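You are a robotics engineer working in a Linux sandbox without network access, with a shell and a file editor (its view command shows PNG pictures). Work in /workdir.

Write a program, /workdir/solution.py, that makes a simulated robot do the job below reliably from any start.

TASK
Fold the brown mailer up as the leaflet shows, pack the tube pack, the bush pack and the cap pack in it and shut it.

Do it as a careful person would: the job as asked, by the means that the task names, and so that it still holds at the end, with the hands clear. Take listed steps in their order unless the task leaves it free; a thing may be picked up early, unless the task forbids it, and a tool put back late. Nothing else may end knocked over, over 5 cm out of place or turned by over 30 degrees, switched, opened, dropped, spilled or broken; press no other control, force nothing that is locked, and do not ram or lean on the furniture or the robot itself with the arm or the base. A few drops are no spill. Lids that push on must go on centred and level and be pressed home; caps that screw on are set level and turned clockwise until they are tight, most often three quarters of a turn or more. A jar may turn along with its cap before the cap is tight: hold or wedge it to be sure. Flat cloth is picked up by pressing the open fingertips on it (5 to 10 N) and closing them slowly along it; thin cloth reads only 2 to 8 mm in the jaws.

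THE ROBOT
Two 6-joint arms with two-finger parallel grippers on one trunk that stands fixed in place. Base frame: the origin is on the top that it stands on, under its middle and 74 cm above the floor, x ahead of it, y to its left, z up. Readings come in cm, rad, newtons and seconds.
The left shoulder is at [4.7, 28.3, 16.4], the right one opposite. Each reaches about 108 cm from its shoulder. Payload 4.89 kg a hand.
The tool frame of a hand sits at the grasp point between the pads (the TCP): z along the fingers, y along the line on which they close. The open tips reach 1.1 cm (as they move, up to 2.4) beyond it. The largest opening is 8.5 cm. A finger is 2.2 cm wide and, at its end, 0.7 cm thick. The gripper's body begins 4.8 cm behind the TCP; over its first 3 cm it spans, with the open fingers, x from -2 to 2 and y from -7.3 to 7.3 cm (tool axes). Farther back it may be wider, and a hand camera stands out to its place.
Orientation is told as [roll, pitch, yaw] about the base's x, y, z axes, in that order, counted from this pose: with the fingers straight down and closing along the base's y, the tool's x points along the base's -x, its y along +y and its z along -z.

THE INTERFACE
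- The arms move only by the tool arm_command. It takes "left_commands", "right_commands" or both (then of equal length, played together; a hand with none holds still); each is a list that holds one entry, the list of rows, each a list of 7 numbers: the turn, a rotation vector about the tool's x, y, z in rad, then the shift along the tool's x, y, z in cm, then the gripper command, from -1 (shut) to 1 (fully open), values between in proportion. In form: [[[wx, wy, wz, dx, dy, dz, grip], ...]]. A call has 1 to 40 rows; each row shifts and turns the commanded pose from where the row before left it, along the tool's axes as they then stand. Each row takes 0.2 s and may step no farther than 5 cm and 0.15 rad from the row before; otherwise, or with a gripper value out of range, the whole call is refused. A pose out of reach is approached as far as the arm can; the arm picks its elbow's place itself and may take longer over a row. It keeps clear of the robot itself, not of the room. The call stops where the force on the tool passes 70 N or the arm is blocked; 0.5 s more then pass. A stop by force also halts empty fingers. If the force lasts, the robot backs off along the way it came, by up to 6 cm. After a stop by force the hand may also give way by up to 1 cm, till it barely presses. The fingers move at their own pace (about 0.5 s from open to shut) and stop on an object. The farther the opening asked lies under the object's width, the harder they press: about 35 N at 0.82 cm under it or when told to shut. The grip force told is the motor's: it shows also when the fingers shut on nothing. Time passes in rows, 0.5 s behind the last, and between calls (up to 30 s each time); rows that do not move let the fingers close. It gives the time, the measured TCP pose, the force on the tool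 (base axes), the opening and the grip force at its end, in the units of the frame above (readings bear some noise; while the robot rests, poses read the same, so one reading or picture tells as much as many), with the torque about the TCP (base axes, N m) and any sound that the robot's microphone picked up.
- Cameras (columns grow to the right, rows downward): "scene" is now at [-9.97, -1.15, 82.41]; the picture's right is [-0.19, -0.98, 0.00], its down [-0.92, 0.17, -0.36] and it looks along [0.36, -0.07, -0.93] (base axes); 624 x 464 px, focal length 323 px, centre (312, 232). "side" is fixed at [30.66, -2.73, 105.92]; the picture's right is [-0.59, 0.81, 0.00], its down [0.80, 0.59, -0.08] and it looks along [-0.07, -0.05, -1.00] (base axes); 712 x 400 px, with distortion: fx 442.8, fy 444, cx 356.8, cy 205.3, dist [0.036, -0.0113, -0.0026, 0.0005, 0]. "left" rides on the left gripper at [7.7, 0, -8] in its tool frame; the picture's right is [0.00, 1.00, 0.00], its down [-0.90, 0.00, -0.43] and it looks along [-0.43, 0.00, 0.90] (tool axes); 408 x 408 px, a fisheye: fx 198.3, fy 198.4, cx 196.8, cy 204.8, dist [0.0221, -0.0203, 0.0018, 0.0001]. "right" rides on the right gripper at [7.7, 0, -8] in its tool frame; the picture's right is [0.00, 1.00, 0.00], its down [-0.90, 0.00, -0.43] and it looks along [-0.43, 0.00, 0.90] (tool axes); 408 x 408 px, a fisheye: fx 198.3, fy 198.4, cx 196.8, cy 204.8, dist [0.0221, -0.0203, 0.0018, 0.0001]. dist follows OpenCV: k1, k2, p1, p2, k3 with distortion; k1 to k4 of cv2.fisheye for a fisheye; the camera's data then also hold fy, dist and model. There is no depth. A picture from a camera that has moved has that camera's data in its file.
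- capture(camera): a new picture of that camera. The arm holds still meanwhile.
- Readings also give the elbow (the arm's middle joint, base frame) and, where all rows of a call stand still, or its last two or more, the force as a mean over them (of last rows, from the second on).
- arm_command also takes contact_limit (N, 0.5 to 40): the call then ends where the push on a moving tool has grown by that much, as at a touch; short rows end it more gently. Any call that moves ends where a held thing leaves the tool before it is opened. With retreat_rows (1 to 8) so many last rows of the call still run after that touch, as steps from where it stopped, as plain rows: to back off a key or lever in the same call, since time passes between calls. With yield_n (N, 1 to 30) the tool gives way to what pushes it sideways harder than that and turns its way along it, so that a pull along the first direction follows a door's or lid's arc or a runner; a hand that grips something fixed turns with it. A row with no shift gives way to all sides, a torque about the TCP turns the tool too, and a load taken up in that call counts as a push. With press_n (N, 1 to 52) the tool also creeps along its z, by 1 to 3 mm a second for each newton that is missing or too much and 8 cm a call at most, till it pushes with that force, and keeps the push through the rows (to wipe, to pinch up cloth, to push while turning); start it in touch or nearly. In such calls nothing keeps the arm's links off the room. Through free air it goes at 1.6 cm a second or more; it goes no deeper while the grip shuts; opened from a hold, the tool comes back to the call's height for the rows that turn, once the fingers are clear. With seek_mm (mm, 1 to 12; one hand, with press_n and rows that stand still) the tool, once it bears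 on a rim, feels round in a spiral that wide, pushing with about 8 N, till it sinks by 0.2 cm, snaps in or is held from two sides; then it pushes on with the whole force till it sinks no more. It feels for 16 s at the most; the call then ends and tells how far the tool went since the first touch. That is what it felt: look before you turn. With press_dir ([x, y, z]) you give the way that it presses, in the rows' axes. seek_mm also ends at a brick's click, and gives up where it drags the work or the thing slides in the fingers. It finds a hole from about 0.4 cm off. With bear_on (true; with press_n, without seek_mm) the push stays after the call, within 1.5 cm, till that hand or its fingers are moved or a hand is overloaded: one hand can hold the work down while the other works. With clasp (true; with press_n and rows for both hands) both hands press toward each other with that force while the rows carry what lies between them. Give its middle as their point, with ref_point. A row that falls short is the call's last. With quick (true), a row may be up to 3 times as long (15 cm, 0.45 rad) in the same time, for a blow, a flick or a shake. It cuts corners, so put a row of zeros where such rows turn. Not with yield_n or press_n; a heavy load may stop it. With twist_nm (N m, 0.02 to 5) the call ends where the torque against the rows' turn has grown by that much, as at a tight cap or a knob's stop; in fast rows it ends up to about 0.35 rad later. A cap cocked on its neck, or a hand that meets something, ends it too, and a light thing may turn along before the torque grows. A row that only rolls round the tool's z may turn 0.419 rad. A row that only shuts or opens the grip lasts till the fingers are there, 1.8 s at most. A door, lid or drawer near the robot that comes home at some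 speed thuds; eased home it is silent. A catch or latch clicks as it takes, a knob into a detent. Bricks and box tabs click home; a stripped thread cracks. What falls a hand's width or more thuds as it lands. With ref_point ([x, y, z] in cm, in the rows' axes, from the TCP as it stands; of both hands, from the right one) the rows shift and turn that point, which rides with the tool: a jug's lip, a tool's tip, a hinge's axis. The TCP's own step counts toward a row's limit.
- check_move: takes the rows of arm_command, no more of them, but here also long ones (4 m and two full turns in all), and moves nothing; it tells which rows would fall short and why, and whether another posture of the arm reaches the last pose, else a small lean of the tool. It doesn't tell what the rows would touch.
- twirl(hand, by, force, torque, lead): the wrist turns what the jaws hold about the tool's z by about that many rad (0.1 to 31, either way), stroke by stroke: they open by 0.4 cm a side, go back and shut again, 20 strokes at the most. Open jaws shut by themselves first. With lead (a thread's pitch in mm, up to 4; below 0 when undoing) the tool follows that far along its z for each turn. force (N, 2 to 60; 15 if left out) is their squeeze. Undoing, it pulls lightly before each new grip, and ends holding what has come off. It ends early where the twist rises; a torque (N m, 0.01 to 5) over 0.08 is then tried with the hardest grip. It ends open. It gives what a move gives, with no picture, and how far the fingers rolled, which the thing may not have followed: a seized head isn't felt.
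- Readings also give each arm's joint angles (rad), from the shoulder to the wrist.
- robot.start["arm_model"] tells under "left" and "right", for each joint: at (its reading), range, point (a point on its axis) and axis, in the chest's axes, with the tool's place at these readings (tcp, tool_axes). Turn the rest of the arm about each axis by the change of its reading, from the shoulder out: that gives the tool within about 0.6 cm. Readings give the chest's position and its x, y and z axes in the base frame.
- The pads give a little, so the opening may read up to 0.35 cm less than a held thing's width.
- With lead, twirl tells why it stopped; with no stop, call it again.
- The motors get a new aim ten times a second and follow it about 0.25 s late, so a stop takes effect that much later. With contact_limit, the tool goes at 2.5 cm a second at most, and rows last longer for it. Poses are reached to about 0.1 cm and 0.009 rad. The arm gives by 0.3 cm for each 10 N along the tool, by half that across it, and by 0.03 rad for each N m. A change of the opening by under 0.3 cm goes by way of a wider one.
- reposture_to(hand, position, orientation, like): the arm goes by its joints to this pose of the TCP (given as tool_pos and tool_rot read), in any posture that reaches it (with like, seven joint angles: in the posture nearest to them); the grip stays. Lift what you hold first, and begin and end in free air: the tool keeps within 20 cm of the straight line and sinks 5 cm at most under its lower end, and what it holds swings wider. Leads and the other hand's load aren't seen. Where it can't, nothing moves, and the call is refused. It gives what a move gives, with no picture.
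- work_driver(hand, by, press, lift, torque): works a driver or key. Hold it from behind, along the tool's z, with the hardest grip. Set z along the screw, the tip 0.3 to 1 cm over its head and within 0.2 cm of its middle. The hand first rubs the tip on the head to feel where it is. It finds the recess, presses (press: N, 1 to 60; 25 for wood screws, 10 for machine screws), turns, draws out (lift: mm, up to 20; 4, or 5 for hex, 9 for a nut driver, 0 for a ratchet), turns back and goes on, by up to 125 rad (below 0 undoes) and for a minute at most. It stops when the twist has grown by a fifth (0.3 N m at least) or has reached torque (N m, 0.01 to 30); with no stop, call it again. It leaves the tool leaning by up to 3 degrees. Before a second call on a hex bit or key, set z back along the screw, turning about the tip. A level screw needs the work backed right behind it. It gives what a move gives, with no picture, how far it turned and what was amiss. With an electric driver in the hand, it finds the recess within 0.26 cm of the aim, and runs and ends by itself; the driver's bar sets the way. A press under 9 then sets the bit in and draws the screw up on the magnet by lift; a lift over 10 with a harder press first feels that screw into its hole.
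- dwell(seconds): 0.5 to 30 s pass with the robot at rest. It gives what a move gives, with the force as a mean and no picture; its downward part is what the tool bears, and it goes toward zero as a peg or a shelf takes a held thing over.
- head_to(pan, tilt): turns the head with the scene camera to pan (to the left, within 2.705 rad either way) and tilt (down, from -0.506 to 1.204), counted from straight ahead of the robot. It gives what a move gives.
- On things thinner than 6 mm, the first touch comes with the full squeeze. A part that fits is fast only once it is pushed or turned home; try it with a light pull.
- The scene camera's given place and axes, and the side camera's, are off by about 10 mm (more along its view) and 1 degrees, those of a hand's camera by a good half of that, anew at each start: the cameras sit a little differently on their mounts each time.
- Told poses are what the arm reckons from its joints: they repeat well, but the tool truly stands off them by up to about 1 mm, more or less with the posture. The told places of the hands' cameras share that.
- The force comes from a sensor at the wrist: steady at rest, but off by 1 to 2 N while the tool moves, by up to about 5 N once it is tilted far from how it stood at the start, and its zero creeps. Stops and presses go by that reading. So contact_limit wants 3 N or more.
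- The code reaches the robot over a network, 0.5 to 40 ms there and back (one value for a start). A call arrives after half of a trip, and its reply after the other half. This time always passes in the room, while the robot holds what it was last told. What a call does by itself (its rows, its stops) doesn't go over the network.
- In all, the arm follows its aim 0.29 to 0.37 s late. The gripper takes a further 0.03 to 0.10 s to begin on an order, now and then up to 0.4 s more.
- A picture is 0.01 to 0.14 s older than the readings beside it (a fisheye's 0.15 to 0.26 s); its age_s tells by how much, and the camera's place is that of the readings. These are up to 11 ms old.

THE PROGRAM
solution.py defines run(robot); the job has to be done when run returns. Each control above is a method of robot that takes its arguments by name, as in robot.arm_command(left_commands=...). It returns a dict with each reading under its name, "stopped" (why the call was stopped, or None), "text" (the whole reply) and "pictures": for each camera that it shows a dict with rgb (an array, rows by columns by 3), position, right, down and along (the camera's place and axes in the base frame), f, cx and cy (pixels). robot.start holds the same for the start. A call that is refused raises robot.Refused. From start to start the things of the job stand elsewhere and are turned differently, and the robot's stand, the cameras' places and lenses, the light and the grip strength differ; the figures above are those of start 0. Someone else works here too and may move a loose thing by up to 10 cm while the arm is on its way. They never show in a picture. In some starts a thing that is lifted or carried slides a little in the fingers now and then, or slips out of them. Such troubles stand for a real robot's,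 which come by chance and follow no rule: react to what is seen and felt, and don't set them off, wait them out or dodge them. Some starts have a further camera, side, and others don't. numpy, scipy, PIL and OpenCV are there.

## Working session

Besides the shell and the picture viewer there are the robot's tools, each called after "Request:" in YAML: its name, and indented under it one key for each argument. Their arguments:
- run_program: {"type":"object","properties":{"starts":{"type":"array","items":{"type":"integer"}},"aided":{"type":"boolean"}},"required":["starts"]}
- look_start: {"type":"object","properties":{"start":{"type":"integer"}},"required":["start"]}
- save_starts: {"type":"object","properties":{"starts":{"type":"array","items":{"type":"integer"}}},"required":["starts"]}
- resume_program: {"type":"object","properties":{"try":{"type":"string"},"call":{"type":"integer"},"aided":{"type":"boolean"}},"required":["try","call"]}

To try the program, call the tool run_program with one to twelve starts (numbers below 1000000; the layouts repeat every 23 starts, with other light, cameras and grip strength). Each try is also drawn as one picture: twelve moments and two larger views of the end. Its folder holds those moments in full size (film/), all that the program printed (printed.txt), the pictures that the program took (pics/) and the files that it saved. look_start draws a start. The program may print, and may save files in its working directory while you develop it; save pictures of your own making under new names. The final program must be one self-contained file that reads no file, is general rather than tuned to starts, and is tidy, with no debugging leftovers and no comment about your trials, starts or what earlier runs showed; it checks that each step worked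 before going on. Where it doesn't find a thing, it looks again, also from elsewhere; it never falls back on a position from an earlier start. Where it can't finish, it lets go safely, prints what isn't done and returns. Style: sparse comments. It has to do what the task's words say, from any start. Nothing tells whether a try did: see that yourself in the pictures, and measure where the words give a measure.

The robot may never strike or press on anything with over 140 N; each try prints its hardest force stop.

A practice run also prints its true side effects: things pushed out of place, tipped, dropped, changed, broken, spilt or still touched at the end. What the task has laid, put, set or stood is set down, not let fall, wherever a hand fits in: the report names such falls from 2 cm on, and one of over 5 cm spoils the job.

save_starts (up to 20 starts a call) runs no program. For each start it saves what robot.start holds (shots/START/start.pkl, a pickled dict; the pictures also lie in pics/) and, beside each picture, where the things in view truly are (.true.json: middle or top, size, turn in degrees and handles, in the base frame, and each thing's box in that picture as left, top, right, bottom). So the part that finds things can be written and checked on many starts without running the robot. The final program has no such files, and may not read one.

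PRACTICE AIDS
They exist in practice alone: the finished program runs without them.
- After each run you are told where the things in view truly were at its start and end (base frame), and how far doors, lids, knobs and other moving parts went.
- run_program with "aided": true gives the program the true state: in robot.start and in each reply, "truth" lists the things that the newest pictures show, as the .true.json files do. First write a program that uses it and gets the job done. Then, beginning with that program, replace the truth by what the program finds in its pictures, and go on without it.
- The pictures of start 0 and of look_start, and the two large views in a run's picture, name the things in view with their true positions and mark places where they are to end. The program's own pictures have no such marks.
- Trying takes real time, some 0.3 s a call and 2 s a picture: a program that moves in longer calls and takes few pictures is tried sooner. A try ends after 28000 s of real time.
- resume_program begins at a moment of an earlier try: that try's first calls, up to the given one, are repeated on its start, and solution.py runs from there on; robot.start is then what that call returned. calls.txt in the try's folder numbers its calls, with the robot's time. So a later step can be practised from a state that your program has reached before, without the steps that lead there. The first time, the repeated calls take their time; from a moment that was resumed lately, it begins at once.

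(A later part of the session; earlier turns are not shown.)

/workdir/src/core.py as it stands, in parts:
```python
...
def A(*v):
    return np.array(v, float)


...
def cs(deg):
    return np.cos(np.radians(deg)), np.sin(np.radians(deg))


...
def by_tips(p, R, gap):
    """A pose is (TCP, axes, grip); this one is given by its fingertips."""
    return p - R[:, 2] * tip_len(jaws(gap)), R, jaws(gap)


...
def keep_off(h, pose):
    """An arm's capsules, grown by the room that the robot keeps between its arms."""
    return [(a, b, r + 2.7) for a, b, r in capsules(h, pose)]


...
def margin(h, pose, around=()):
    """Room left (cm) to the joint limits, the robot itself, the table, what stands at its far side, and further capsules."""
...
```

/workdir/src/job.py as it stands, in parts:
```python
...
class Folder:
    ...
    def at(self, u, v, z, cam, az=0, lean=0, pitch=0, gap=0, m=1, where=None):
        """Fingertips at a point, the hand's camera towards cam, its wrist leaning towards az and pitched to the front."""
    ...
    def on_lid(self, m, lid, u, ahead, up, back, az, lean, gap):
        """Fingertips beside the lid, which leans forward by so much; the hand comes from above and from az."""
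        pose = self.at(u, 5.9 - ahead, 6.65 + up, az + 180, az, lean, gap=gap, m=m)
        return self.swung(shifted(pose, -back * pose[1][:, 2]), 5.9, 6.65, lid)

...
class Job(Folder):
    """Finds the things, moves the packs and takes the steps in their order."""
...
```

```bash
cd /workdir; cut -c1-150 runs/055_start239/log.txt | grep -v MARGIN | head -60
```

```text
== shut the lid try 0 #432 t=693
#433 lower_lid+15 l F2,1,2 r @29.1,0.0,89 TU=59 O+=90 T+=87 I+=93 W+=46 BE-=90 O-=90 T-=89 I-=90 W-=48   
#437 look 0 q0.83 err 0.01,-0.08,0.1   FE+=90 
#438 lower_lid+17 l F2,3,2 r @30.2,-1.4,89 BA=85 W+=100 W-=145   
#439 lower_lid+18 l F0,3,3 r LI=49 FE-=90   
#440 leave+1 r @31.7,-4.2,101 LI=23 W+=80 W-=84   
#441 leave+2 r FR=84   
#442 shut+22 r BA=91 TU=70   
#446 look 1 q0.85 err -0.07,-0.06,-0.3 LI 35/23 TU 60/70 W+ 110/80  
   STUCK the mailer has moved
#447 withdraw+3 r TU=60   
#448 leave+1 l @31.9,-6.2,99   
#449 leave+2 l   
#450 park+6 l r   
#454 look 2 q0.85 err 0.17,-0.02,-0.2 LI 31/21 W+ 110/79 ?LI=31 
== shut the lid try 1 #454 t=727
#455 park+6 l r   
#456 square_up+4 l @31.3,-7.4,99 TU=86   
#460 look 3 q0.79 err 0.80,0.16,-0.4 TU 54/86 W+ 105/80  
#461 square_up+4 l LI=19 TU=60   
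#465 look 4 q0.92 err 0.74,0.11,-0.5 W+ 105/78  
#466 square_up+5 l e0.4,-0.1,1.0 F7,0,30 T+=91 I+=89 W+=74   
#467 hold_wall+1 l e0.4,-0.0,0.8 F6,1,24 op1.00   
#468 square_up+10 l e0.1,-0.3,0.7 F-0,-11,22 op1.00 @28.8,-0.5,92 W+=70   
#472 look 5 q0.82 err 0.62,0.06,-0.3 W+ 105/69  
#473 withdraw+3 l W+=55   
#474 lower_lid+15 l r   
#478 look 6 q0.85 err -0.00,-0.06,-0.4 W+ 105/55  
#479 lower_lid+17 l F1,3,2 r @29.0,-1.8,92 LI=25 W+=98 W-=146   
#480 lower_lid+18 l F-0,3,4 r LI=52 W+=94   
#481 leave+1 r F0,2,2 @31.2,-5.3,106 LI=32 W+=86 W-=94   
#482 leave+2 r LI=27 W+=83 W-=86   
#483 shut+22 r TU=63   
#487 look 7 q0.85 err -0.13,-0.09,0.3 LI 38/27 TU 52/63 W+ 110/83  
   STUCK the mailer has moved
#488 withdraw+3 r TU=60   
#489 leave+1 l @31.4,-7.2,105   
#490 leave+2 l   
#491 park+6 l r   
#495 look 8 q0.87 err 0.20,-0.04,0.2 LI 35/24 W+ 110/81 ?LI=35 
== shut the lid try 2 #495 t=782
#496 park+6 l r   
#497 square_up+4 l @30.6,-8.8,105 TU=81   
#501 look 9 q0.80 err 0.71,0.09,-0.3 TU 53/82 W+ 110/81  
#502 square_up+4 l @30.4,-9.5,104 TU=89   
#506 look 10 q0.76 err 0.70,0.09,0.1 TU 54/89 W+ 110/81  
#507 square_up+5 l @29.3,-10.6,106 TU=60   
#508 hold_wall+1 l op1.08 @29.4,-9.9,107 LI=24 W+=89   
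#509 square_up+10 l op1.04 @27.7,-0.1,93   
#513 look 11 q0.74 err 0.23,-0.20,-0.9 TU 50/60 W+ 110/88  
#514 withdraw+3 l @27.7,-0.6,93 W+=80   
#515 lower_lid+15 l r   
#519 look 12 q0.85 err -0.01,0.04,-0.5 W+ 110/80  
#520 lower_lid+17 l F1,4,2 r @27.8,-1.2,92 LI=30 W+=116 W-=140   
#521 lower_lid+18 l r LI=53   
#522 leave+1 r W+=113 W-=88   
#523 leave+2 r   
#524 shut+22 r   
#528 look 13 q0.88 err -0.09,0.02,0.2 TU 48/59  
#529 gently+1 r TU=72   
```

```bash
cd /workdir; cat > /tmp/t.py <<'E'
import sys
src='/workdir/src/'
exec(''.join(open(src+f).read() for f in ('core.py','see.py','view.py','job.py')))
J=Job.__new__(Job)
def grip(a,lid,gap=0,back=0): return J.on_lid(1,lid,9.2+2.6*cs(a)[0],2.6*cs(a)[1],7,back,-a,42,gap)
def push(a,lid,cam=0):
    p=J.on_lid(-1,lid,9.35+3.3*cs(a)[0]+1,3.3*cs(90)[1],7,0,0,0,0); tip=p[0]+p[1][:,2]*2.4
    return by_tips(tip,J.at(0,0,0,cam,0,20,m=-1)[1],0)
def straddle(lid, tuck, wider=0, back=0):
    way = lambda a: A(-cs(a)[1], cs(a)[0])
    pitch = lid + tuck / 2 - 90
    v, z = A(6.3, 6.65) + 11.47 * way(lid) + (back - 4 * cs(tuck / 2)[1]) * way(pitch)
    return J.at(-2, v, z, 180, pitch=pitch, gap=8 * cs(tuck / 2)[0] + 0.3 + wider)
def both(l,r): return min(margin('left',l,keep_off('right',r)),margin('right',r))
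res=[]
for x,y,dy in product((23,25,27,29),(-6,-3,0,3,6),(25,30,35,40,45,50)):
    J.state=dict(x=x,y=y,yaw=90+dy)
    a=min(both(grip(95,l),push(95,l)) for l in (0,25,54))
    b=min(both(grip(92,52,2.4,k),straddle(52,66,1.5,j)) for k,j in ((0,5),(0,0),(5,0)))
    c=max((min(both(J.at(u,7.3,z,0,az,lean),s) for z in (3,10) for s in (straddle(52,72),straddle(67,108),J.at(-2,-5,6.5,180,gap=7.5))),u,az,lean) for u in (7,4) for az in (0,30,60,80) for lean in (10,22,30))
    res.append((round(min(a,b,c[0]),1),x,y,dy,round(a,1),round(b,1),round(c[0],1),c[1:]))
for r in sorted(res)[::-1][:14]: print(*r)
print([r for r in res if r[1:4] in ((27,0,40),(25,0,35),(29,0,45))])
E
python3 /tmp/t.py
```

```text
0.5 27 6 50 0.5 1.2 2.1 (7, 0, 22)
0.5 27 3 50 0.5 1.2 2.0 (4, 0, 30)
0.5 27 0 50 0.5 1.2 1.1 (7, 0, 22)
0.5 25 6 50 0.5 1.2 1.3 (4, 0, 22)
0.5 25 3 50 0.5 1.2 1.3 (4, 0, 22)
0.5 25 3 45 0.5 1.2 1.0 (4, 0, 22)
0.5 25 0 45 0.5 1.2 1.0 (4, 0, 22)
0.4 29 6 50 0.5 0.4 3.7 (7, 0, 22)
0.4 29 3 50 0.5 0.4 2.9 (7, 0, 22)
0.4 29 0 50 0.5 0.4 2.1 (7, 0, 22)
0.4 29 -3 50 0.5 0.4 0.6 (4, 0, 22)
0.4 25 6 45 0.4 1.2 1.8 (7, 0, 10)
0.4 25 0 50 0.5 1.2 0.4 (7, 0, 10)
0.4 23 6 45 0.4 1.2 0.6 (7, 0, 22)
[(np.float64(-2.6), 25, 0, 35, np.float64(-0.3), np.float64(-2.6), np.float64(0.7), (4, 0, 22)), (np.float64(-2.3), 27, 0, 40, np.float64(-0.3), np.float64(-2.3), np.float64(1.7), (4, 0, 30)), (np.float64(-1.8), 29, 0, 45, np.float64(-0.1), np.float64(-1.8), np.float64(2.7), (7, 0, 22))]
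```

```bash
cd /workdir/src; wc -l *.py; cat job.py
```

```text
  266 core.py
   57 dev.py
   51 fake.py
  967 job.py
   87 see.py
  233 view.py
   52 x1.py
   16 x2.py
   13 x3.py
   25 x4.py
   14 x5.py
 1781 total


# ---------------------------------------------------------------- the job

WORK = 29.5
PARKS = np.array([(38, 30, 30), (58, 30, 40), (50, 54, 36), (34, 78, 36), (8, 86, 36)], float)
GATES = np.array([(33, 24), (38, 38), (20, 21)], float)
SLOTS = {'tube': (0, -0.3), 'bush': (4.3, -1.1), 'cap': (4.3, -1.1)}


def hand(m):
    """Side m = 1 of the mailer belongs to the left hand, m = -1 to the right."""
    return 'left' if m > 0 else 'right'


def land(pose):
    """The last of the way down to the hard table top, slowly."""
    return [shifted(pose, d * UP) for d in (0.3, 0.22, 0.15, 0.1, 0.05, 0)]


def placed(state):
    return state['x'], state['y'], state['yaw']


Grip = namedtuple('Grip', 'cost cam tilt along width fits_box')


def grips(name):
    """Ways to hold a pack: the side that the camera is over, the wrist's tilt away from it, the place along the pack."""
    length, width, _ = PACKS[name]
    kinds = [(0, 0, width), (180, 0, width)]
    kinds += [(cam, along, width) for cam in (0, 180) for along in (-4, 4)] if length > 7.5 else [(90, 0, length), (270, 0, length)]
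    return sorted(Grip(0.01 * abs(tilt) + 0.2 * (i > 1), cam, tilt, along, held, abs(tilt) < 20 and held == width)
                  for tilt in (0, 15, -15, 30, -30, 45) for i, (cam, along, held) in enumerate(kinds))


def outline(name, pack):
    shape = box(*PACKS[name])
    return shape.place(pack, shape.rim, shape.owner)


def park_pose(h, i=0):
    return PARKS[i] * (1, SIDE[h], 1), DOWN, 1


def way_out(h, pose, around):
    """From a pose to the nearest park, straight up or else by a gate: the room left, that park and the way."""
    options, (x, y, z) = [], pose[0]
    for gate in ((x, y), *GATES * (1, np.sign(y))):
        i = int(np.linalg.norm(PARKS[:, :2] * (1, SIDE[h]) - gate, axis=1).argmin())
        way = [pose, (A(*gate, z), *pose[1:]), (A(*gate, max(z, 30)), *pose[1:]), park_pose(h, i)]
        options.append((min(path_margin(h, way, around, -3), 1.5), i, way))
        if options[-1][0] >= min(1.5, margin(h, pose, around) - 0.1):
            break
    return max(options, key=lambda o: o[0])


class Folder:
    """The folding moves. Poses are given in the mailer's frame, mirrored for m = -1."""

    def __init__(self, robot):
        self.robot, self.bot = robot, Bot(robot)
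        self.eyes = Eyes(robot, self.bot)
        self.state, self.holds, self.clicks = {}, {}, {1: 0, -1: 0}
        self.retry, self.looked, self.home = 0, None, False

    def at(self, u, v, z, cam, az=0, lean=0, pitch=0, gap=0, m=1, where=None):
        """Fingertips at a point, the hand's camera towards cam, its wrist leaning towards az and pitched to the front."""
        if m < 0:
            u, cam, az = -u, 180 - cam, 180 - az
        x, y, yaw = where or placed(self.state)
        M, (c, s) = rot(UP, yaw), cs(az)
        R = M @ rot((-s, c, 0), lean) @ rot(X, pitch) @ rot(UP, cam + 180) @ DOWN
        return by_tips(A(x, y, 0) + M @ A(u, v, z), R, gap)

    def angle(self, crease):
        return self.state.get(crease, 0)

    def swung(self, pose, v, z, angle):
        """A pose turned forward about a line along the mailer."""
        x, y, yaw = placed(self.state)
        M = rot(UP, yaw)
        pivot, Q = A(x, y, 0) + M @ A(0, v, z), rot(M @ X, angle)
        return pivot + Q @ (pose[0] - pivot), Q @ pose[1], pose[2]

    def look(self, *unsure):
        """Bring the mailer's state up to date, unless an arm hides it; gives how far it has moved."""
        if self.looked is self.bot.last and not unsure:
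            return 0
        self.views, before = self.eyes.views(), A(*placed(self.state))
        if overlap(self.views, self.state)[1] < 150 and not unsure:
            return 0
        match, state = track_mailer(self.views, self.state, unsure)
        if match < 0.55:
            raise Stuck('the mailer is not seen as expected')
        self.state, self.looked = state, self.bot.last
        return np.abs(wrap(A(*placed(state)) - before) * (1, 1, 0.3)).max()

    def approach(self, plan, z):
        """Take the hands to the poses that plan() gives, again if the mailer is no longer where it was."""
        for _ in range(3):
            self.bot.move({h: self.bot.over(h, pose, z) for h, pose in plan().items()})
            moved = self.look()
            if moved < 1:
                return
            if moved > 2.5:
                break
        raise Stuck('the mailer has moved')

    def park(self, left=0, right=0):
        """Hands go from park to park in the order of the list."""
        ways = {}
        for h, i in (('left', left), ('right', right)):
            _, j, way = way_out(h, self.bot.cmd[h], keep_off(other(h), self.bot.cmd[other(h)]))
            ways[h] = way[1:] + [park_pose(h, k) for k in range(i, j, 1 if j > i else -1)][::-1]
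        self.bot.move(ways)

    def free(self, *hands):
        for h in hands:
            if h in self.holds:
                self.holds.pop(h)()

    def withdraw(self, h, back=8):
        p, R, _ = self.bot.pose(h)
        grip = jaws(self.bot.opening(h) + 2.2)
        self.bot.go(h, [(p, R, grip)] * 2 + [(p - back * R[:, 2], R, grip)], step=3)

    def off_centre(self):
        x, y, yaw = placed(self.state)
        return not -1.2 < x - WORK < 2.8 or abs(y) > 2 or abs(wrap(yaw - 90)) > 7

    # ---- lifting a flat panel by its edge

    def edge(self, hinge, out, r, m=1):
        """Poses of a finger's flat side on a panel's edge, by the panel's angle and the push in cm."""
        def pose(a, push, z=0.0):
            c, s = cs(a)
            u, v = A(*hinge) + A(*cs(out)) * (r * c + 1.1 - push + 0.2 * s)
            return self.at(u, v, z + (r - 0.008 * a) * s, out, m=m)
        return pose

    def lift(self, h, edge, stiff=True):
        bot, force = self.bot, 14 + 3 * self.retry
        bot.go(h, [edge(0, 2.2, 1)])
        bot.go(h, [edge(0, 2.2, 0.05)] * 2, step=0.3)
        z = self.ground = bot.pose(h)[0][2] - tip_len(-1) - 0.34
        push, outward = force / 30, unit(edge(0, 0)[0] - edge(0, 1)[0])
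        bot.go(h, [edge(0, 2.2, 0.7), edge(0, -0.8, 0.7)])
        bot.go(h, land(edge(0, -0.8, z)) + [edge(0, push, z)] * 2, step=0.12)
        for _ in range(4 if stiff else 0):
            felt = bot.force(h) @ outward
            if felt > 0.8 * force:
                break
            push += (force - felt) / 30 if felt > 3 else 0.45
            bot.go(h, [edge(0, push, z)] * 2, step=0.12)
        bot.go(h, [edge(a, push + 0.002 * a, z) for a in (*np.arange(1.5, 16, 2), *range(18, 89, 5))])

    def raise_flat(self, choices):
        """Pin the blank with one hand and lift a panel with the other. A choice is (crease, edge, pin point, pin camera)."""
        bot, plan = self.bot, {}

        def option(w, choice, lean):
            crease, edge, point, cam = choice
            pin = lambda z: self.at(*point, z, cam, *lean)
            room = min(margin(w, edge(*x), capsules(other(w), pin(0))) for x in ((0, -1), (88, 0)))
            return min(room, margin(other(w), pin(0)), 4), w, crease, edge, pin

        def hover():
            leans = [(0, 0)] + [(az, 12) for az in (20, 160, 90, 270)]
            _, *plan['best'] = max((option(*o) for o in product(SIDE, choices, leans)), key=lambda o: o[0])
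            w, _, edge, pin = plan['best']
            return {other(w): pin(2), w: edge(0, 2.2, 2)}

        self.approach(hover, 14)
        w, crease, edge, pin = plan['best']
        bot.go(other(w), [pin(1), pin(-1), pin(-1)], step=0.3)
        self.lift(w, edge)
        bot.move({w: [edge(88, -3), edge(88, -7.5), edge(88, -7.5, 6)], other(w): [pin(-1), pin(-1), pin(12)]}, step=3)
        self.state[crease] = 42

    # ---- moving the mailer by a raised panel

    def handle(self, hinge, out, cam):
        """Poses of the jaws round an upright panel, by the distance beyond its crease and the TCP's height."""
        def pose(d=0, z=3.6, gap=0, where=None):
            return self.at(*(A(*hinge) + d * A(*cs(out))), z - tip_len(jaws(gap)), cam, gap=gap, where=where)
        return pose

    def grab(self, h, G, idle=0):
        bot = self.bot
        self.approach(lambda: {h: G(2.4, 9.5, 8.5), other(h): park_pose(other(h), idle)}, max(13, self.height() + 4))
        bot.go(h, [G(2.4, 3.2, 8.5)], step=3)
        bot.go(h, [G(2.1, 3.2, 5.5), G(1.1, 3.3, 3), G(0, 3.5), G(0, 3.5), G()], step=0.6)
        self.check_pinch(h)

    def check_pinch(self, h):
        if self.bot.opening(h) < 0.12:
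            raise Stuck('the jaws hold no card')

    def drag(self, h, G, *places):
        self.bot.go(h, [G(where=where) for where in places], step=1.5, turn=0.06)
        self.state.update(zip(('x', 'y', 'yaw'), places[-1]))
        self.check_pinch(h)

    def drop_handle(self, h, G):
        self.bot.go(h, [G(1.6, 3.4, 5.5), G(2.4, 3.2, 8.5), G(2.4, 3.2, 8.5), G(2.4, 10, 8.5)], step=2)

    def height(self):
        return MAILER.place(self.state, MAILER.rim, MAILER.owner)[:, 2].max()

    def front_handle(self, m):
        return self.handle((5 * m, -5.9), 270, 90 - 90 * m)

    def front_side(self):
        """The side whose hand takes the front wall most easily."""
        return max((1, -1), key=lambda m: margin(hand(m), self.front_handle(m)(2.4, 3.2, 8.5)))

    def square_way(self, x):
        now = placed(self.state)
        return (max(now[0], min(x, 32)), *now[1:]), (x, 0, 90)

    def centre(self):
        if not self.off_centre():
            return
        if self.clicks[1]:
            return self.square_up(WORK)
        m = self.front_side()
        G = self.front_handle(m)
        self.free(*SIDE)
        self.grab(hand(m), G)
        self.drag(hand(m), G, *self.square_way(WORK + (1.3 if self.angle('front') < 70 else 0)))
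        self.drop_handle(hand(m), G)
        self.look()

    # ---- turning a blank that lies with its lid away from the robot

    def turn_way(self, m):
        """Places of the blank while side flap m goes round by the front."""
        yaw = self.state['yaw']
        sweep = (90 - yaw) % 360 - (360 if m < 0 else 0)
        return [(17 + 8.7 * cs(a)[1], aside - 8.7 * cs(a)[0], a) for a, aside in np.linspace((yaw, 4 * m), (yaw + sweep, 0), 18)]

    def raise_handle(self):
        def reach(m):
            return max(min(margin(h, self.at(u, 0, 0, 0, m=m)) for u in (17.5, 25)) for h in SIDE)

        m = max((1, -1), key=reach)
        self.raise_flat([(('inner', m), self.edge((16.83, v), 0, 6.87, m), (m * u, v), cam)
                         for v, u, cam in product((0, -1.3, 1.3), (8, 4, 0, -4), (0, 90, 180, 270))])

    def turn_round(self):
        m = max((1, -1), key=lambda m: self.angle(('inner', m)))
        way, options = self.turn_way(m), []
        for h, cam in product(SIDE, (90, 270)):
            G = self.handle((17.51 * m, 0), 90 - 90 * m, cam)
            poses = [G(2.4, 3.2, 8.5)] + [G(where=where) for where in way]
            options.append((path_margin(h, poses, keep_off(other(h), park_pose(other(h), 1))), h, G))
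        _, h, G = max(options, key=lambda o: o[0])
        self.grab(h, G, 1)
        self.drag(h, G, *self.turn_way(m))
        self.drop_handle(h, G)
        self.look()
        press = lambda u, z: self.at(u, 0, z, 90, m=m)
        self.bot.go(h, [press(19.5, 9), press(19.5, 4), press(22, 1.5), press(22.5, 0.2), press(22.5, 0.2)], step=1)
        self.bot.wait(6)
        self.bot.go(h, [press(22.5, 10)])
        self.state['inner', m] = 10
        self.park()

    # ---- front and back walls

    def raise_front(self):
        self.raise_flat([('front', self.edge((u, -5.9), 270, 6.5), (u, v), cam)
                         for u, v, cam in product((-6, -3.5, 3.5, 6), (2, 4.3), (0, 180))])

    def raise_back(self):
        """Crease the back wall by pinning it down and swinging the base over it."""
        m = self.front_side()
        bot, w, h, G = self.bot, hand(m), hand(-m), self.front_handle(m)
        self.grab(w, G)
        self.drag(w, G, *self.square_way(36.5))
        pin = lambda z, v=11.3: self.at(5, v, z, 90, 80, 32, m=-m)
        bot.go(h, bot.over(h, pin(1.2), 14 + self.angle('back') / 3))
        bot.go(h, [pin(-0.1)] * 2, step=0.3)

        def swing(a):
            lean, (c, s) = np.interp(a, [70, 140], [0, 30]), cs(a)
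            return self.at(5, 5.9 - 11.8 * c + 1.15 * cs(lean)[1], 0.15 + 11.8 * s + 1.15 * cs(lean)[0], 0, 90, lean, m=m)

        bot.go(w, [swing(a) for a in range(0, 121, 5)])
        bot.go(h, [pin(2, 13), self.at(13, 19, 5, 90, 80, 25, m=-m), self.at(15, 19, 18, 90, m=-m),
                   self.at(26, 4, 24, 90, m=-m)], step=3)
        bot.go(w, [swing(a) for a in range(125, 141, 5)])
        bot.wait(5)
        bot.go(w, [swing(a) for a in range(140, -1, -5)])
        self.state['back'] = 66
        self.drag(w, G, (WORK + 1.3, 0, 90))
        self.drop_handle(w, G)
        self.state.update(x=WORK, front=46)

    def pin_flap(self, m):
        """Pin the flat side flap m with two fingertips; the other hand waits over the other side."""
        bot, h, pin = self.bot, hand(m), lambda z, gap=6.8: self.at(16.3, 1.3 * (m > 0), z, 270, gap=gap, m=m)
        self.free(other(h))
        self.centre()
        if h not in self.holds:
            self.approach(lambda: {h: pin(2), other(h): self.at(17, -4, 12, 0, m=-m)}, 16)
            bot.go(h, [pin(1), pin(-0.9), pin(-0.9)], step=0.3)
            self.holds[h] = lambda: bot.go(h, [pin(0.3), pin(0.8, 7.4), pin(12, 7.4)], step=3)
            self.look()
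        if bot.force(h)[2] < 20:
            bot.go(h, [shifted(bot.cmd[h], UP * (bot.force(h)[2] - 33) / 30)] * 2, step=0.3)

    def set_front(self):
        """Fold the front wall well past upright, so that it springs back to upright."""
        bot, w = self.bot, 'right'
        self.pin_flap(1)

        def push(a):
            c, s = cs(a)
            if a < 90:
                return self.at(-3, -6.6 - 6.4 * c - 0.15 * s, max(0.5, 6.5 * s - 1.8), 180)
            return self.at(-3, -6.4 - 5 * c - 0.15 * s, 0.15 + 5 * s - 0.15 * c, 180)

        bot.go(w, bot.over(w, push(15), 11))
        bot.go(w, [push(a) for a in (*range(40, 151, 10), 154, 154)])
        bot.wait(5)
        bot.go(w, [push(a) for a in (*range(144, 59, -12), 60)] + [shifted(push(60), 6 * UP), self.at(-17, -4, 12, 180)])
        self.state.update({'front': 85, ('front ear', 1): -10, ('front ear', -1): -10})

    # ---- ears and side walls

    def back_ear(self, m):
        bot, w = self.bot, hand(m)
        self.pin_flap(-m)

        def push(a):
            (c, s), gap = cs(a), np.interp(a, [0, 90, 130], [8.5, 4.5, 2.5])
            v = 6.05 - 4.2 * s + np.interp(a, [60, 110], [0, 0.4]) - gap / 2
            return self.at(11.3 + 4.2 * c + 0.15 * s, v, np.interp(a, [30, 90], [1.4, 2.3]), 0,
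                           np.interp(a, [80, 130], [0, -50]), 12, gap=gap, m=m)
< truncated lines 355-676 >
...al, 'yaw': pack['yaw'] + wrap(goal['yaw'] - pack['yaw'], 180) + turn}
                end = self.grasp(goal, grip, 6)
                end = gaps(capsules(h, end)[:8], lid).min() + 0.2 if goal['z'] else margin(h, shifted(end, 10 * UP), near)
                if end > needed(extra):
                    least = min(room, entry, end, path_margin(h, self.carry_way(pack, goal, grip, route), near, needed(extra)))
                    if least > needed(extra):
                        best = least - extra, (h, grip, goal, route, way_in[::-1], {h: start, other(h): idle})
        return best[1]

    def carry_way(self, pack, goal, grip, route):
        """Low over the table (route 0), by one of the gates, or high; it ends above the goal."""
        x, y, _ = placed(self.state)
        side, high = np.sign(pack['y'] - y), route > len(GATES)
        lift = 28 if high else 9.5 if pack['z'] else 2.6
        stops = [(*placed(pack), lift)]
        if 0 < route and not high:
            stops.append((*GATES[route - 1] * (1, side), pack['yaw'], lift))
        if not goal['z']:
            stops.append((*placed(goal), lift))
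        else:
            if lift < 9:
                stops += [(x + 3, y + 23 * side, goal['yaw'], z) for z in (lift, 9.3)]
            stops += [(goal['x'] + 2, goal['y'], goal['yaw'], z) for z in (max(lift, 9.3), 9.3)]
        places = stops[:1]
        for a, b in zip(stops, stops[1:]):
            places += list(np.linspace(a, b, int(abs(b[2] - a[2]) / 15) + 2)[1:])
        return [self.grasp(dict(zip(('x', 'y', 'yaw', 'z'), place)), grip, grip.width - 1.2) for place in places]

    def find_again(self, name, h):
        """Look at a pack from above. False if it or the mailer is no longer where it was."""
        before, moved = self.packs[name], self.look()
        pack = find_pack(name, self.own_view(h), before, 4, 4)
        if pack and np.hypot(pack['x'] - before['x'], pack['y'] - before['y']) < 2:
            pack['yaw'] = before['yaw'] + wrap(pack['yaw'] - before['yaw'], 180)
            self.packs[name] = pack
            return abs(pack['yaw'] - before['yaw']) < 20 and moved < 1
        self.packs[name] = None if before['z'] else find_pack(name, self.views, before, 13, 13)
        return False

    def checked_plan(self, name, goals):
        """Park the hands for the best plan that the robot itself finds within reach."""
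        pack = self.packs[name]
        for _ in range(5):
            plan = self.plan_carry(name, goals)
            if not plan:
                break
            h, grip, goal, route, way_in, parks = plan
            self.park(**parks)
            self.failed.append((name, h, grip))
            way = self.carry_way(pack, goal, grip, route)
            if self.bot.reaches(h, [*way_in, self.grasp(pack, grip, 7), *way[::2], self.grasp(goal, grip, 5)]):
                return plan[:-1]
        return None

    def slide(self, name):
        """Draw a pack that no grip can take away from the arm's base, with a fingertip on its top."""
        bot, pack, around, options = self.bot, self.packs[name], self.obstacles(name), []
        taken = self.taken(name, MAILER.place(self.state, MAILER.rim, MAILER.owner))

        def place(az, d):
            return {**pack, 'x': pack['x'] + d * cs(az)[0], 'y': pack['y'] + d * cs(az)[1]}

        def tip(az, d, z, gap=0):
            return self.at(0, 0, PACKS[name][2] + z, az + 180, az, 40, gap=gap, where=(*placed(place(az, d))[:2], 0))

        for az, h, idle in product(range(0, 360, 20), SIDE, (0, 1, 3)):
            x, y, _ = placed(place(az, 8))
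            if not pack['z'] and -3 < x < 32 and 14 < abs(y) < 60 and all(taken(place(az, d)) > 0.7 for d in (2, 5, 8)):
                near = around + keep_off(other(h), park_pose(other(h), idle))
                entry, start, way_in = way_out(h, tip(az, 4, 7, 8.5), near)
                if min(entry, path_margin(h, [way_in[0], tip(az, 0, 0), tip(az, 8, 0), tip(az, 8, 7)], near)) > -0.3:
                    options.append((np.hypot(x - 6, abs(y) - 42) - idle, az, h, way_in[::-1], {h: start, other(h): idle}))
        if not options:
            raise Stuck('the %s pack is out of reach' % name)
        _, az, h, way_in, parks = max(options, key=lambda o: o[0])
        self.park(**parks)
        bot.go(h, way_in)
        if not self.find_again(name, h):
            raise Stuck('something has moved')
        pack = self.packs[name]
        bot.go(h, [tip(az, 2, 4), tip(az, 0, 1.2), tip(az, 0, 1.2)], step=2)
        bot.go(h, [tip(az, 0, -0.2)], step=0.3, contact_limit=5)
        start = shifted(bot.cmd[h], -0.25 * UP)
        bot.go(h, [start, start, shifted(start, 8 * A(*cs(az), 0))], step=0.5)
        bot.go(h, [tip(az, 8, 2), tip(az, 8, 7, 8.5)], step=2)
        self.packs[name] = place(az, 8)
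        self.find_again(name, h)
        self.park()

    def carry(self, name, goals):
        bot = self.bot
        self.free(*SIDE)
        plan = self.checked_plan(name, goals)
        if not plan:
            return self.slide(name)
        h, grip, goal, route, way_in = plan
        bot.go(h, way_in)
        if not self.find_again(name, h):
            self.failed.pop()
            raise Stuck('something has moved')
        pack, width = self.packs[name], grip.width
        gap = width + (1.2 if pack['z'] else 2.6)
        way = self.carry_way(pack, goal, grip, route)

        def put_back():
            i = min(range(len(way)), key=lambda i: np.linalg.norm(way[i][0] - bot.cmd[h][0]))
            bot.go(h, way[i::-1], step=2.5, turn=0.1)
            self.lower(h, self.grasp(pack, grip, width - 1.2))
            self.release(h, width)

        bot.go(h, [self.grasp(pack, grip, gap, back) for back in (8, 8, 2.5)], step=3)
        bot.go(h, [self.grasp(pack, grip, gap)], step=0.5, contact_limit=10)
        self.packs[name] = None
        if bot.cmd[h][0][2] > self.grasp(pack, grip, gap)[0][2] + 0.7:
            raise Stuck('a finger has landed on the %s pack' % name)
        bot.go(h, [(*bot.cmd[h][:2], jaws(width + more)) for more in (0.5, -0.3, -1.2, -1.2, -1.2)])
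        self.holds[h] = put_back
        for part in filter(None, (way[:1], way[1:-3], way[-3:])):
            bot.go(h, part, step=2.5, turn=0.1)
            if bot.opening(h) < width - 0.8:
                del self.holds[h]
                raise Stuck('the %s pack is not in the jaws' % name)
        if self.lower(h, self.grasp(goal, grip, width - 1.2)) > 1.9:
            raise Stuck('something is in the way of the %s pack' % name)
        del self.holds[h]
        self.release(h, width)
        self.packs[name] = goal
        self.failed.pop()
        if goal['z']:
            self.inspect(h)
        else:
            self.find_again(name, h)
            self.park()

    def lower(self, h, pose):
        """Down to a pose or to the first touch; gives the height that is left."""
        bot = self.bot
        bot.go(h, [shifted(pose, UP * min(7, bot.cmd[h][0][2] - pose[0][2]))], step=1.5)
        bot.go(h, [shifted(pose, -0.25 * UP)], step=0.5, contact_limit=7)
        return bot.cmd[h][0][2] - pose[0][2]

    def release(self, h, width):
        p, R, _ = self.bot.cmd[h]
        self.bot.go(h, [(p + z * UP, R, jaws(width + 0.6)) for z in (0.1, 0.1, 0.1, 3)], step=1)
        self.bot.go(h, [shifted(self.bot.cmd[h], 7 * UP)], step=2.5)

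    def own_view(self, h):
        return [v for v in self.views if v.name == h]

    def swept(self):
        """Points of the table over which the blank and the hands are still to pass."""
        if self.clicks[-1]:
            return grid(WORK, 0, 12, 17, 1)
        places = [placed(self.state)]
        if abs(wrap(places[0][2] - 90)) > 60:
            places += self.turn_way(1) + self.turn_way(-1)[::-1] + [(25.7, 0, 90)]
        places += [(max(places[-1][0], 32), *places[-1][1:]), (36.5, 0, 90), (WORK - 4, 0, 90)]
        points = [grid(WORK + 1, 0, 5, 27.5, 1)]
        for a, b in zip(np.array(places), np.array(places[1:])):
            for f in np.linspace(0, 1, 7):
                where = a + f * A(*(b - a)[:2], wrap(b[2] - a[2]))
                points.append(MAILER.place(dict(zip(('x', 'y', 'yaw'), where)), MAILER.rim[::2], MAILER.owner[::2]))
        return np.vstack(points)

    def taken(self, name, points):
        """Gives the distance of a pack at any place from these points and from the other packs."""
        others = [outline(n, p) for n, p in self.packs.items() if n != name and p]
        tree = cKDTree(np.vstack([points] + others)[:, :2])
        return lambda place: tree.query(outline(name, place)[:, :2])[0].min()

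    def spots(self, name):
        """Free places beside the work at which a hand reaches a pack easily."""
        taken, side = self.taken(name, self.swept()), np.sign(self.packs[name]['y'])
        spots = [dict(x=x, y=y * m, z=0, yaw=90) for x, m in product((31.8, 25), (side, -side))
                 for y in np.arange(24, 50 - PACKS[name][0] / 2, 1.5)]
        return [s for s in spots if taken(s) > 2.8][::2]

    def clear_away(self, name):
        if not self.packs[name]:
            self.seek(name)
        if not self.out_of_way(name):
            self.carry(name, self.spots(name))

    def out_of_way(self, name):
        if not self.packs[name]:
            return False
        now, least = (cKDTree(P[:, :2]).query(outline(name, self.packs[name])[:, :2])[0].min()
                      for P in (MAILER.place(self.state, MAILER.rim, MAILER.owner), self.swept()))
        return least > np.clip(now - 0.2, 0.6, 1.2)

    def slots(self, name):
        """The places on the mailer's floor that are farthest from the packs in it."""
        u, v = SLOTS[name]
        places = [self.at(m * u, v, 0, 0)[0] for m in (1, -1)]
        places = [dict(x=x, y=y, z=0.3, yaw=self.state['yaw']) for x, y, _ in places]
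        others = [A(*placed(self.packs[n])[:2]) for n in ('bush', 'cap') if n != name and self.inside(n)]
        return [max(places, key=lambda p: np.linalg.norm(placed(p)[:2] - others[0]))] if others else places[:1 + (u > 0)]

    def inspect(self, h):
        """Look into the mailer from above for the packs that are not known to lie outside."""
        names = [name for name in PACKS if self.inside(name) or not self.packs[name]]
        self.bot.go(h, self.bot.over(h, self.at(-4, -3, 13, 0, gap=8.5, m=SIDE[h]), 14))
        self.look()
        for name in names:
            self.packs[name] = find_pack(name, self.own_view(h), {**self.state, 'z': 0.3}, 4.9, 7.7)

    def pack(self, name):
        self.centre()
        if not self.packs[name]:
            self.free(*SIDE)
            self.park()
            self.inspect('left')
        if not self.packs[name]:
            self.seek(name)
        if not self.packed(name):
            self.carry(name, self.slots(name) + ([] if self.inside(name) else self.spots(name)))

    def leaves_room(self, name):
        return self.inside('bush') or not self.inside(name) or self.local(name)[:, 1].mean() > 3

    def push_back(self, name):
        """Slide a pack along the floor to the back wall."""
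        bot = self.bot
        h = min(SIDE, key=lambda h: abs(bot.cmd[h][0][1]))
        edge = self.local(name)
        tips = lambda v, z, pitch=0: self.at(edge[:, 0].mean(), v, z, 270, pitch=pitch, gap=4)
        first = max(edge[:, 1].min() - 1.7, -4.4)
        bot.go(h, bot.over(h, tips(first, 9), 14) + [tips(first, 4)], step=3)
        bot.go(h, [tips(first, 0.8)], step=0.5, contact_limit=7)
        last = 4.75 - PACKS[name][1]
        bot.go(h, [tips(last, 0.9, 16), tips(last - 1, 0.9, 14)], step=0.5)
        bot.go(h, [tips(-2, 11, 8)], step=3)
        self.inspect(h)

    # ---- the sequence

    def back_off(self):
        """Let go of everything and take the hands clear."""
        bot = self.bot
        for h in sorted(SIDE, key=lambda h: (h in self.holds, -bot.cmd[h][0][2])):
            if h in self.holds:
                self.free(h)
            elif bot.cmd[h][0][2] < 28:
                self.withdraw(h)
        self.park()

    def step(self, words, action, done, *unsure):
        """Do something until a look shows that it is done."""
        self.todo, why = words, None
        for self.retry in range(6):
            try:
                if why:
                    self.back_off()
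                    self.look(*unsure)
                why = None
                if not done():
                    action()
                    self.look(*unsure)
                if done():
                    return
            except Stuck as trouble:
                why = trouble
        raise Stuck(why or 'it did not hold')

    def fold(self, words, action, crease, least, most, *args):
        self.step(words, lambda: action(*args), lambda: least < self.angle(crease) < most, crease)

    def run(self):
        self.survey()
        for name in PACKS:
            self.step('move the %s pack aside' % name, lambda: self.clear_away(name), lambda: self.out_of_way(name))
        faces_away = lambda: abs(wrap(self.state['yaw'] - 90)) < 60
        flaps = ('inner', 1), ('inner', -1)
        self.step('lift a flap', self.raise_handle, lambda: faces_away() or max(map(self.angle, flaps)) > 20, *flaps)
        self.step('turn the blank round', self.turn_round, faces_away)
        self.fold('raise the front wall', self.raise_front, 'front', 20, 110)
        self.fold('raise the back wall', self.raise_back, 'back', 45, 110)
        self.fold('set the front wall upright', self.set_front, 'front', 70, 102)
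        for m in (-1, 1):
            self.fold('turn in a back ear', self.back_ear, ('back ear', m), 55, 130, m)
            self.fold('turn in a front ear', self.front_ear, ('front ear', m), 60, 130, m)
        for m in (1, -1):
            self.fold('crease an inner wall', self.crease_inner, ('inner', m), 55, 130, m)
            self.fold('raise a side wall', self.crease_outer, ('outer', m), 30, 130, m)
            self.step('roll a side wall over the ears', lambda: self.roll(m), lambda: self.clicks[m])
        for name in (*PACKS, *PACKS):
            self.step('pack the %s pack' % name, lambda: self.pack(name), lambda: self.packed(name))
            self.step('push the tube pack to the back', lambda: self.push_back('tube'), lambda: self.leaves_room('tube'))
        wings = ('wing', 1), ('wing', -1)
        self.fold('fold the tuck flap', self.fold_tuck, 'tuck', 40, 130)
        self.step('fold the wings in', self.crease_wings, lambda: min(map(self.angle, wings)) > 35, *wings)
        self.step('shut the lid', self.shut, lambda: self.home and self.angle('lid') > 80, 'lid')
        self.park()


def run(robot):
    job = Job(robot)
    try:
        job.run()
    except (Stuck, robot.Refused) as trouble:
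        print('Not done: %s (%s), nor the steps after it.' % (job.todo, trouble))
        try:
            job.back_off()
        except (Stuck, robot.Refused):
            print('The hands could not be taken fully clear.')
```

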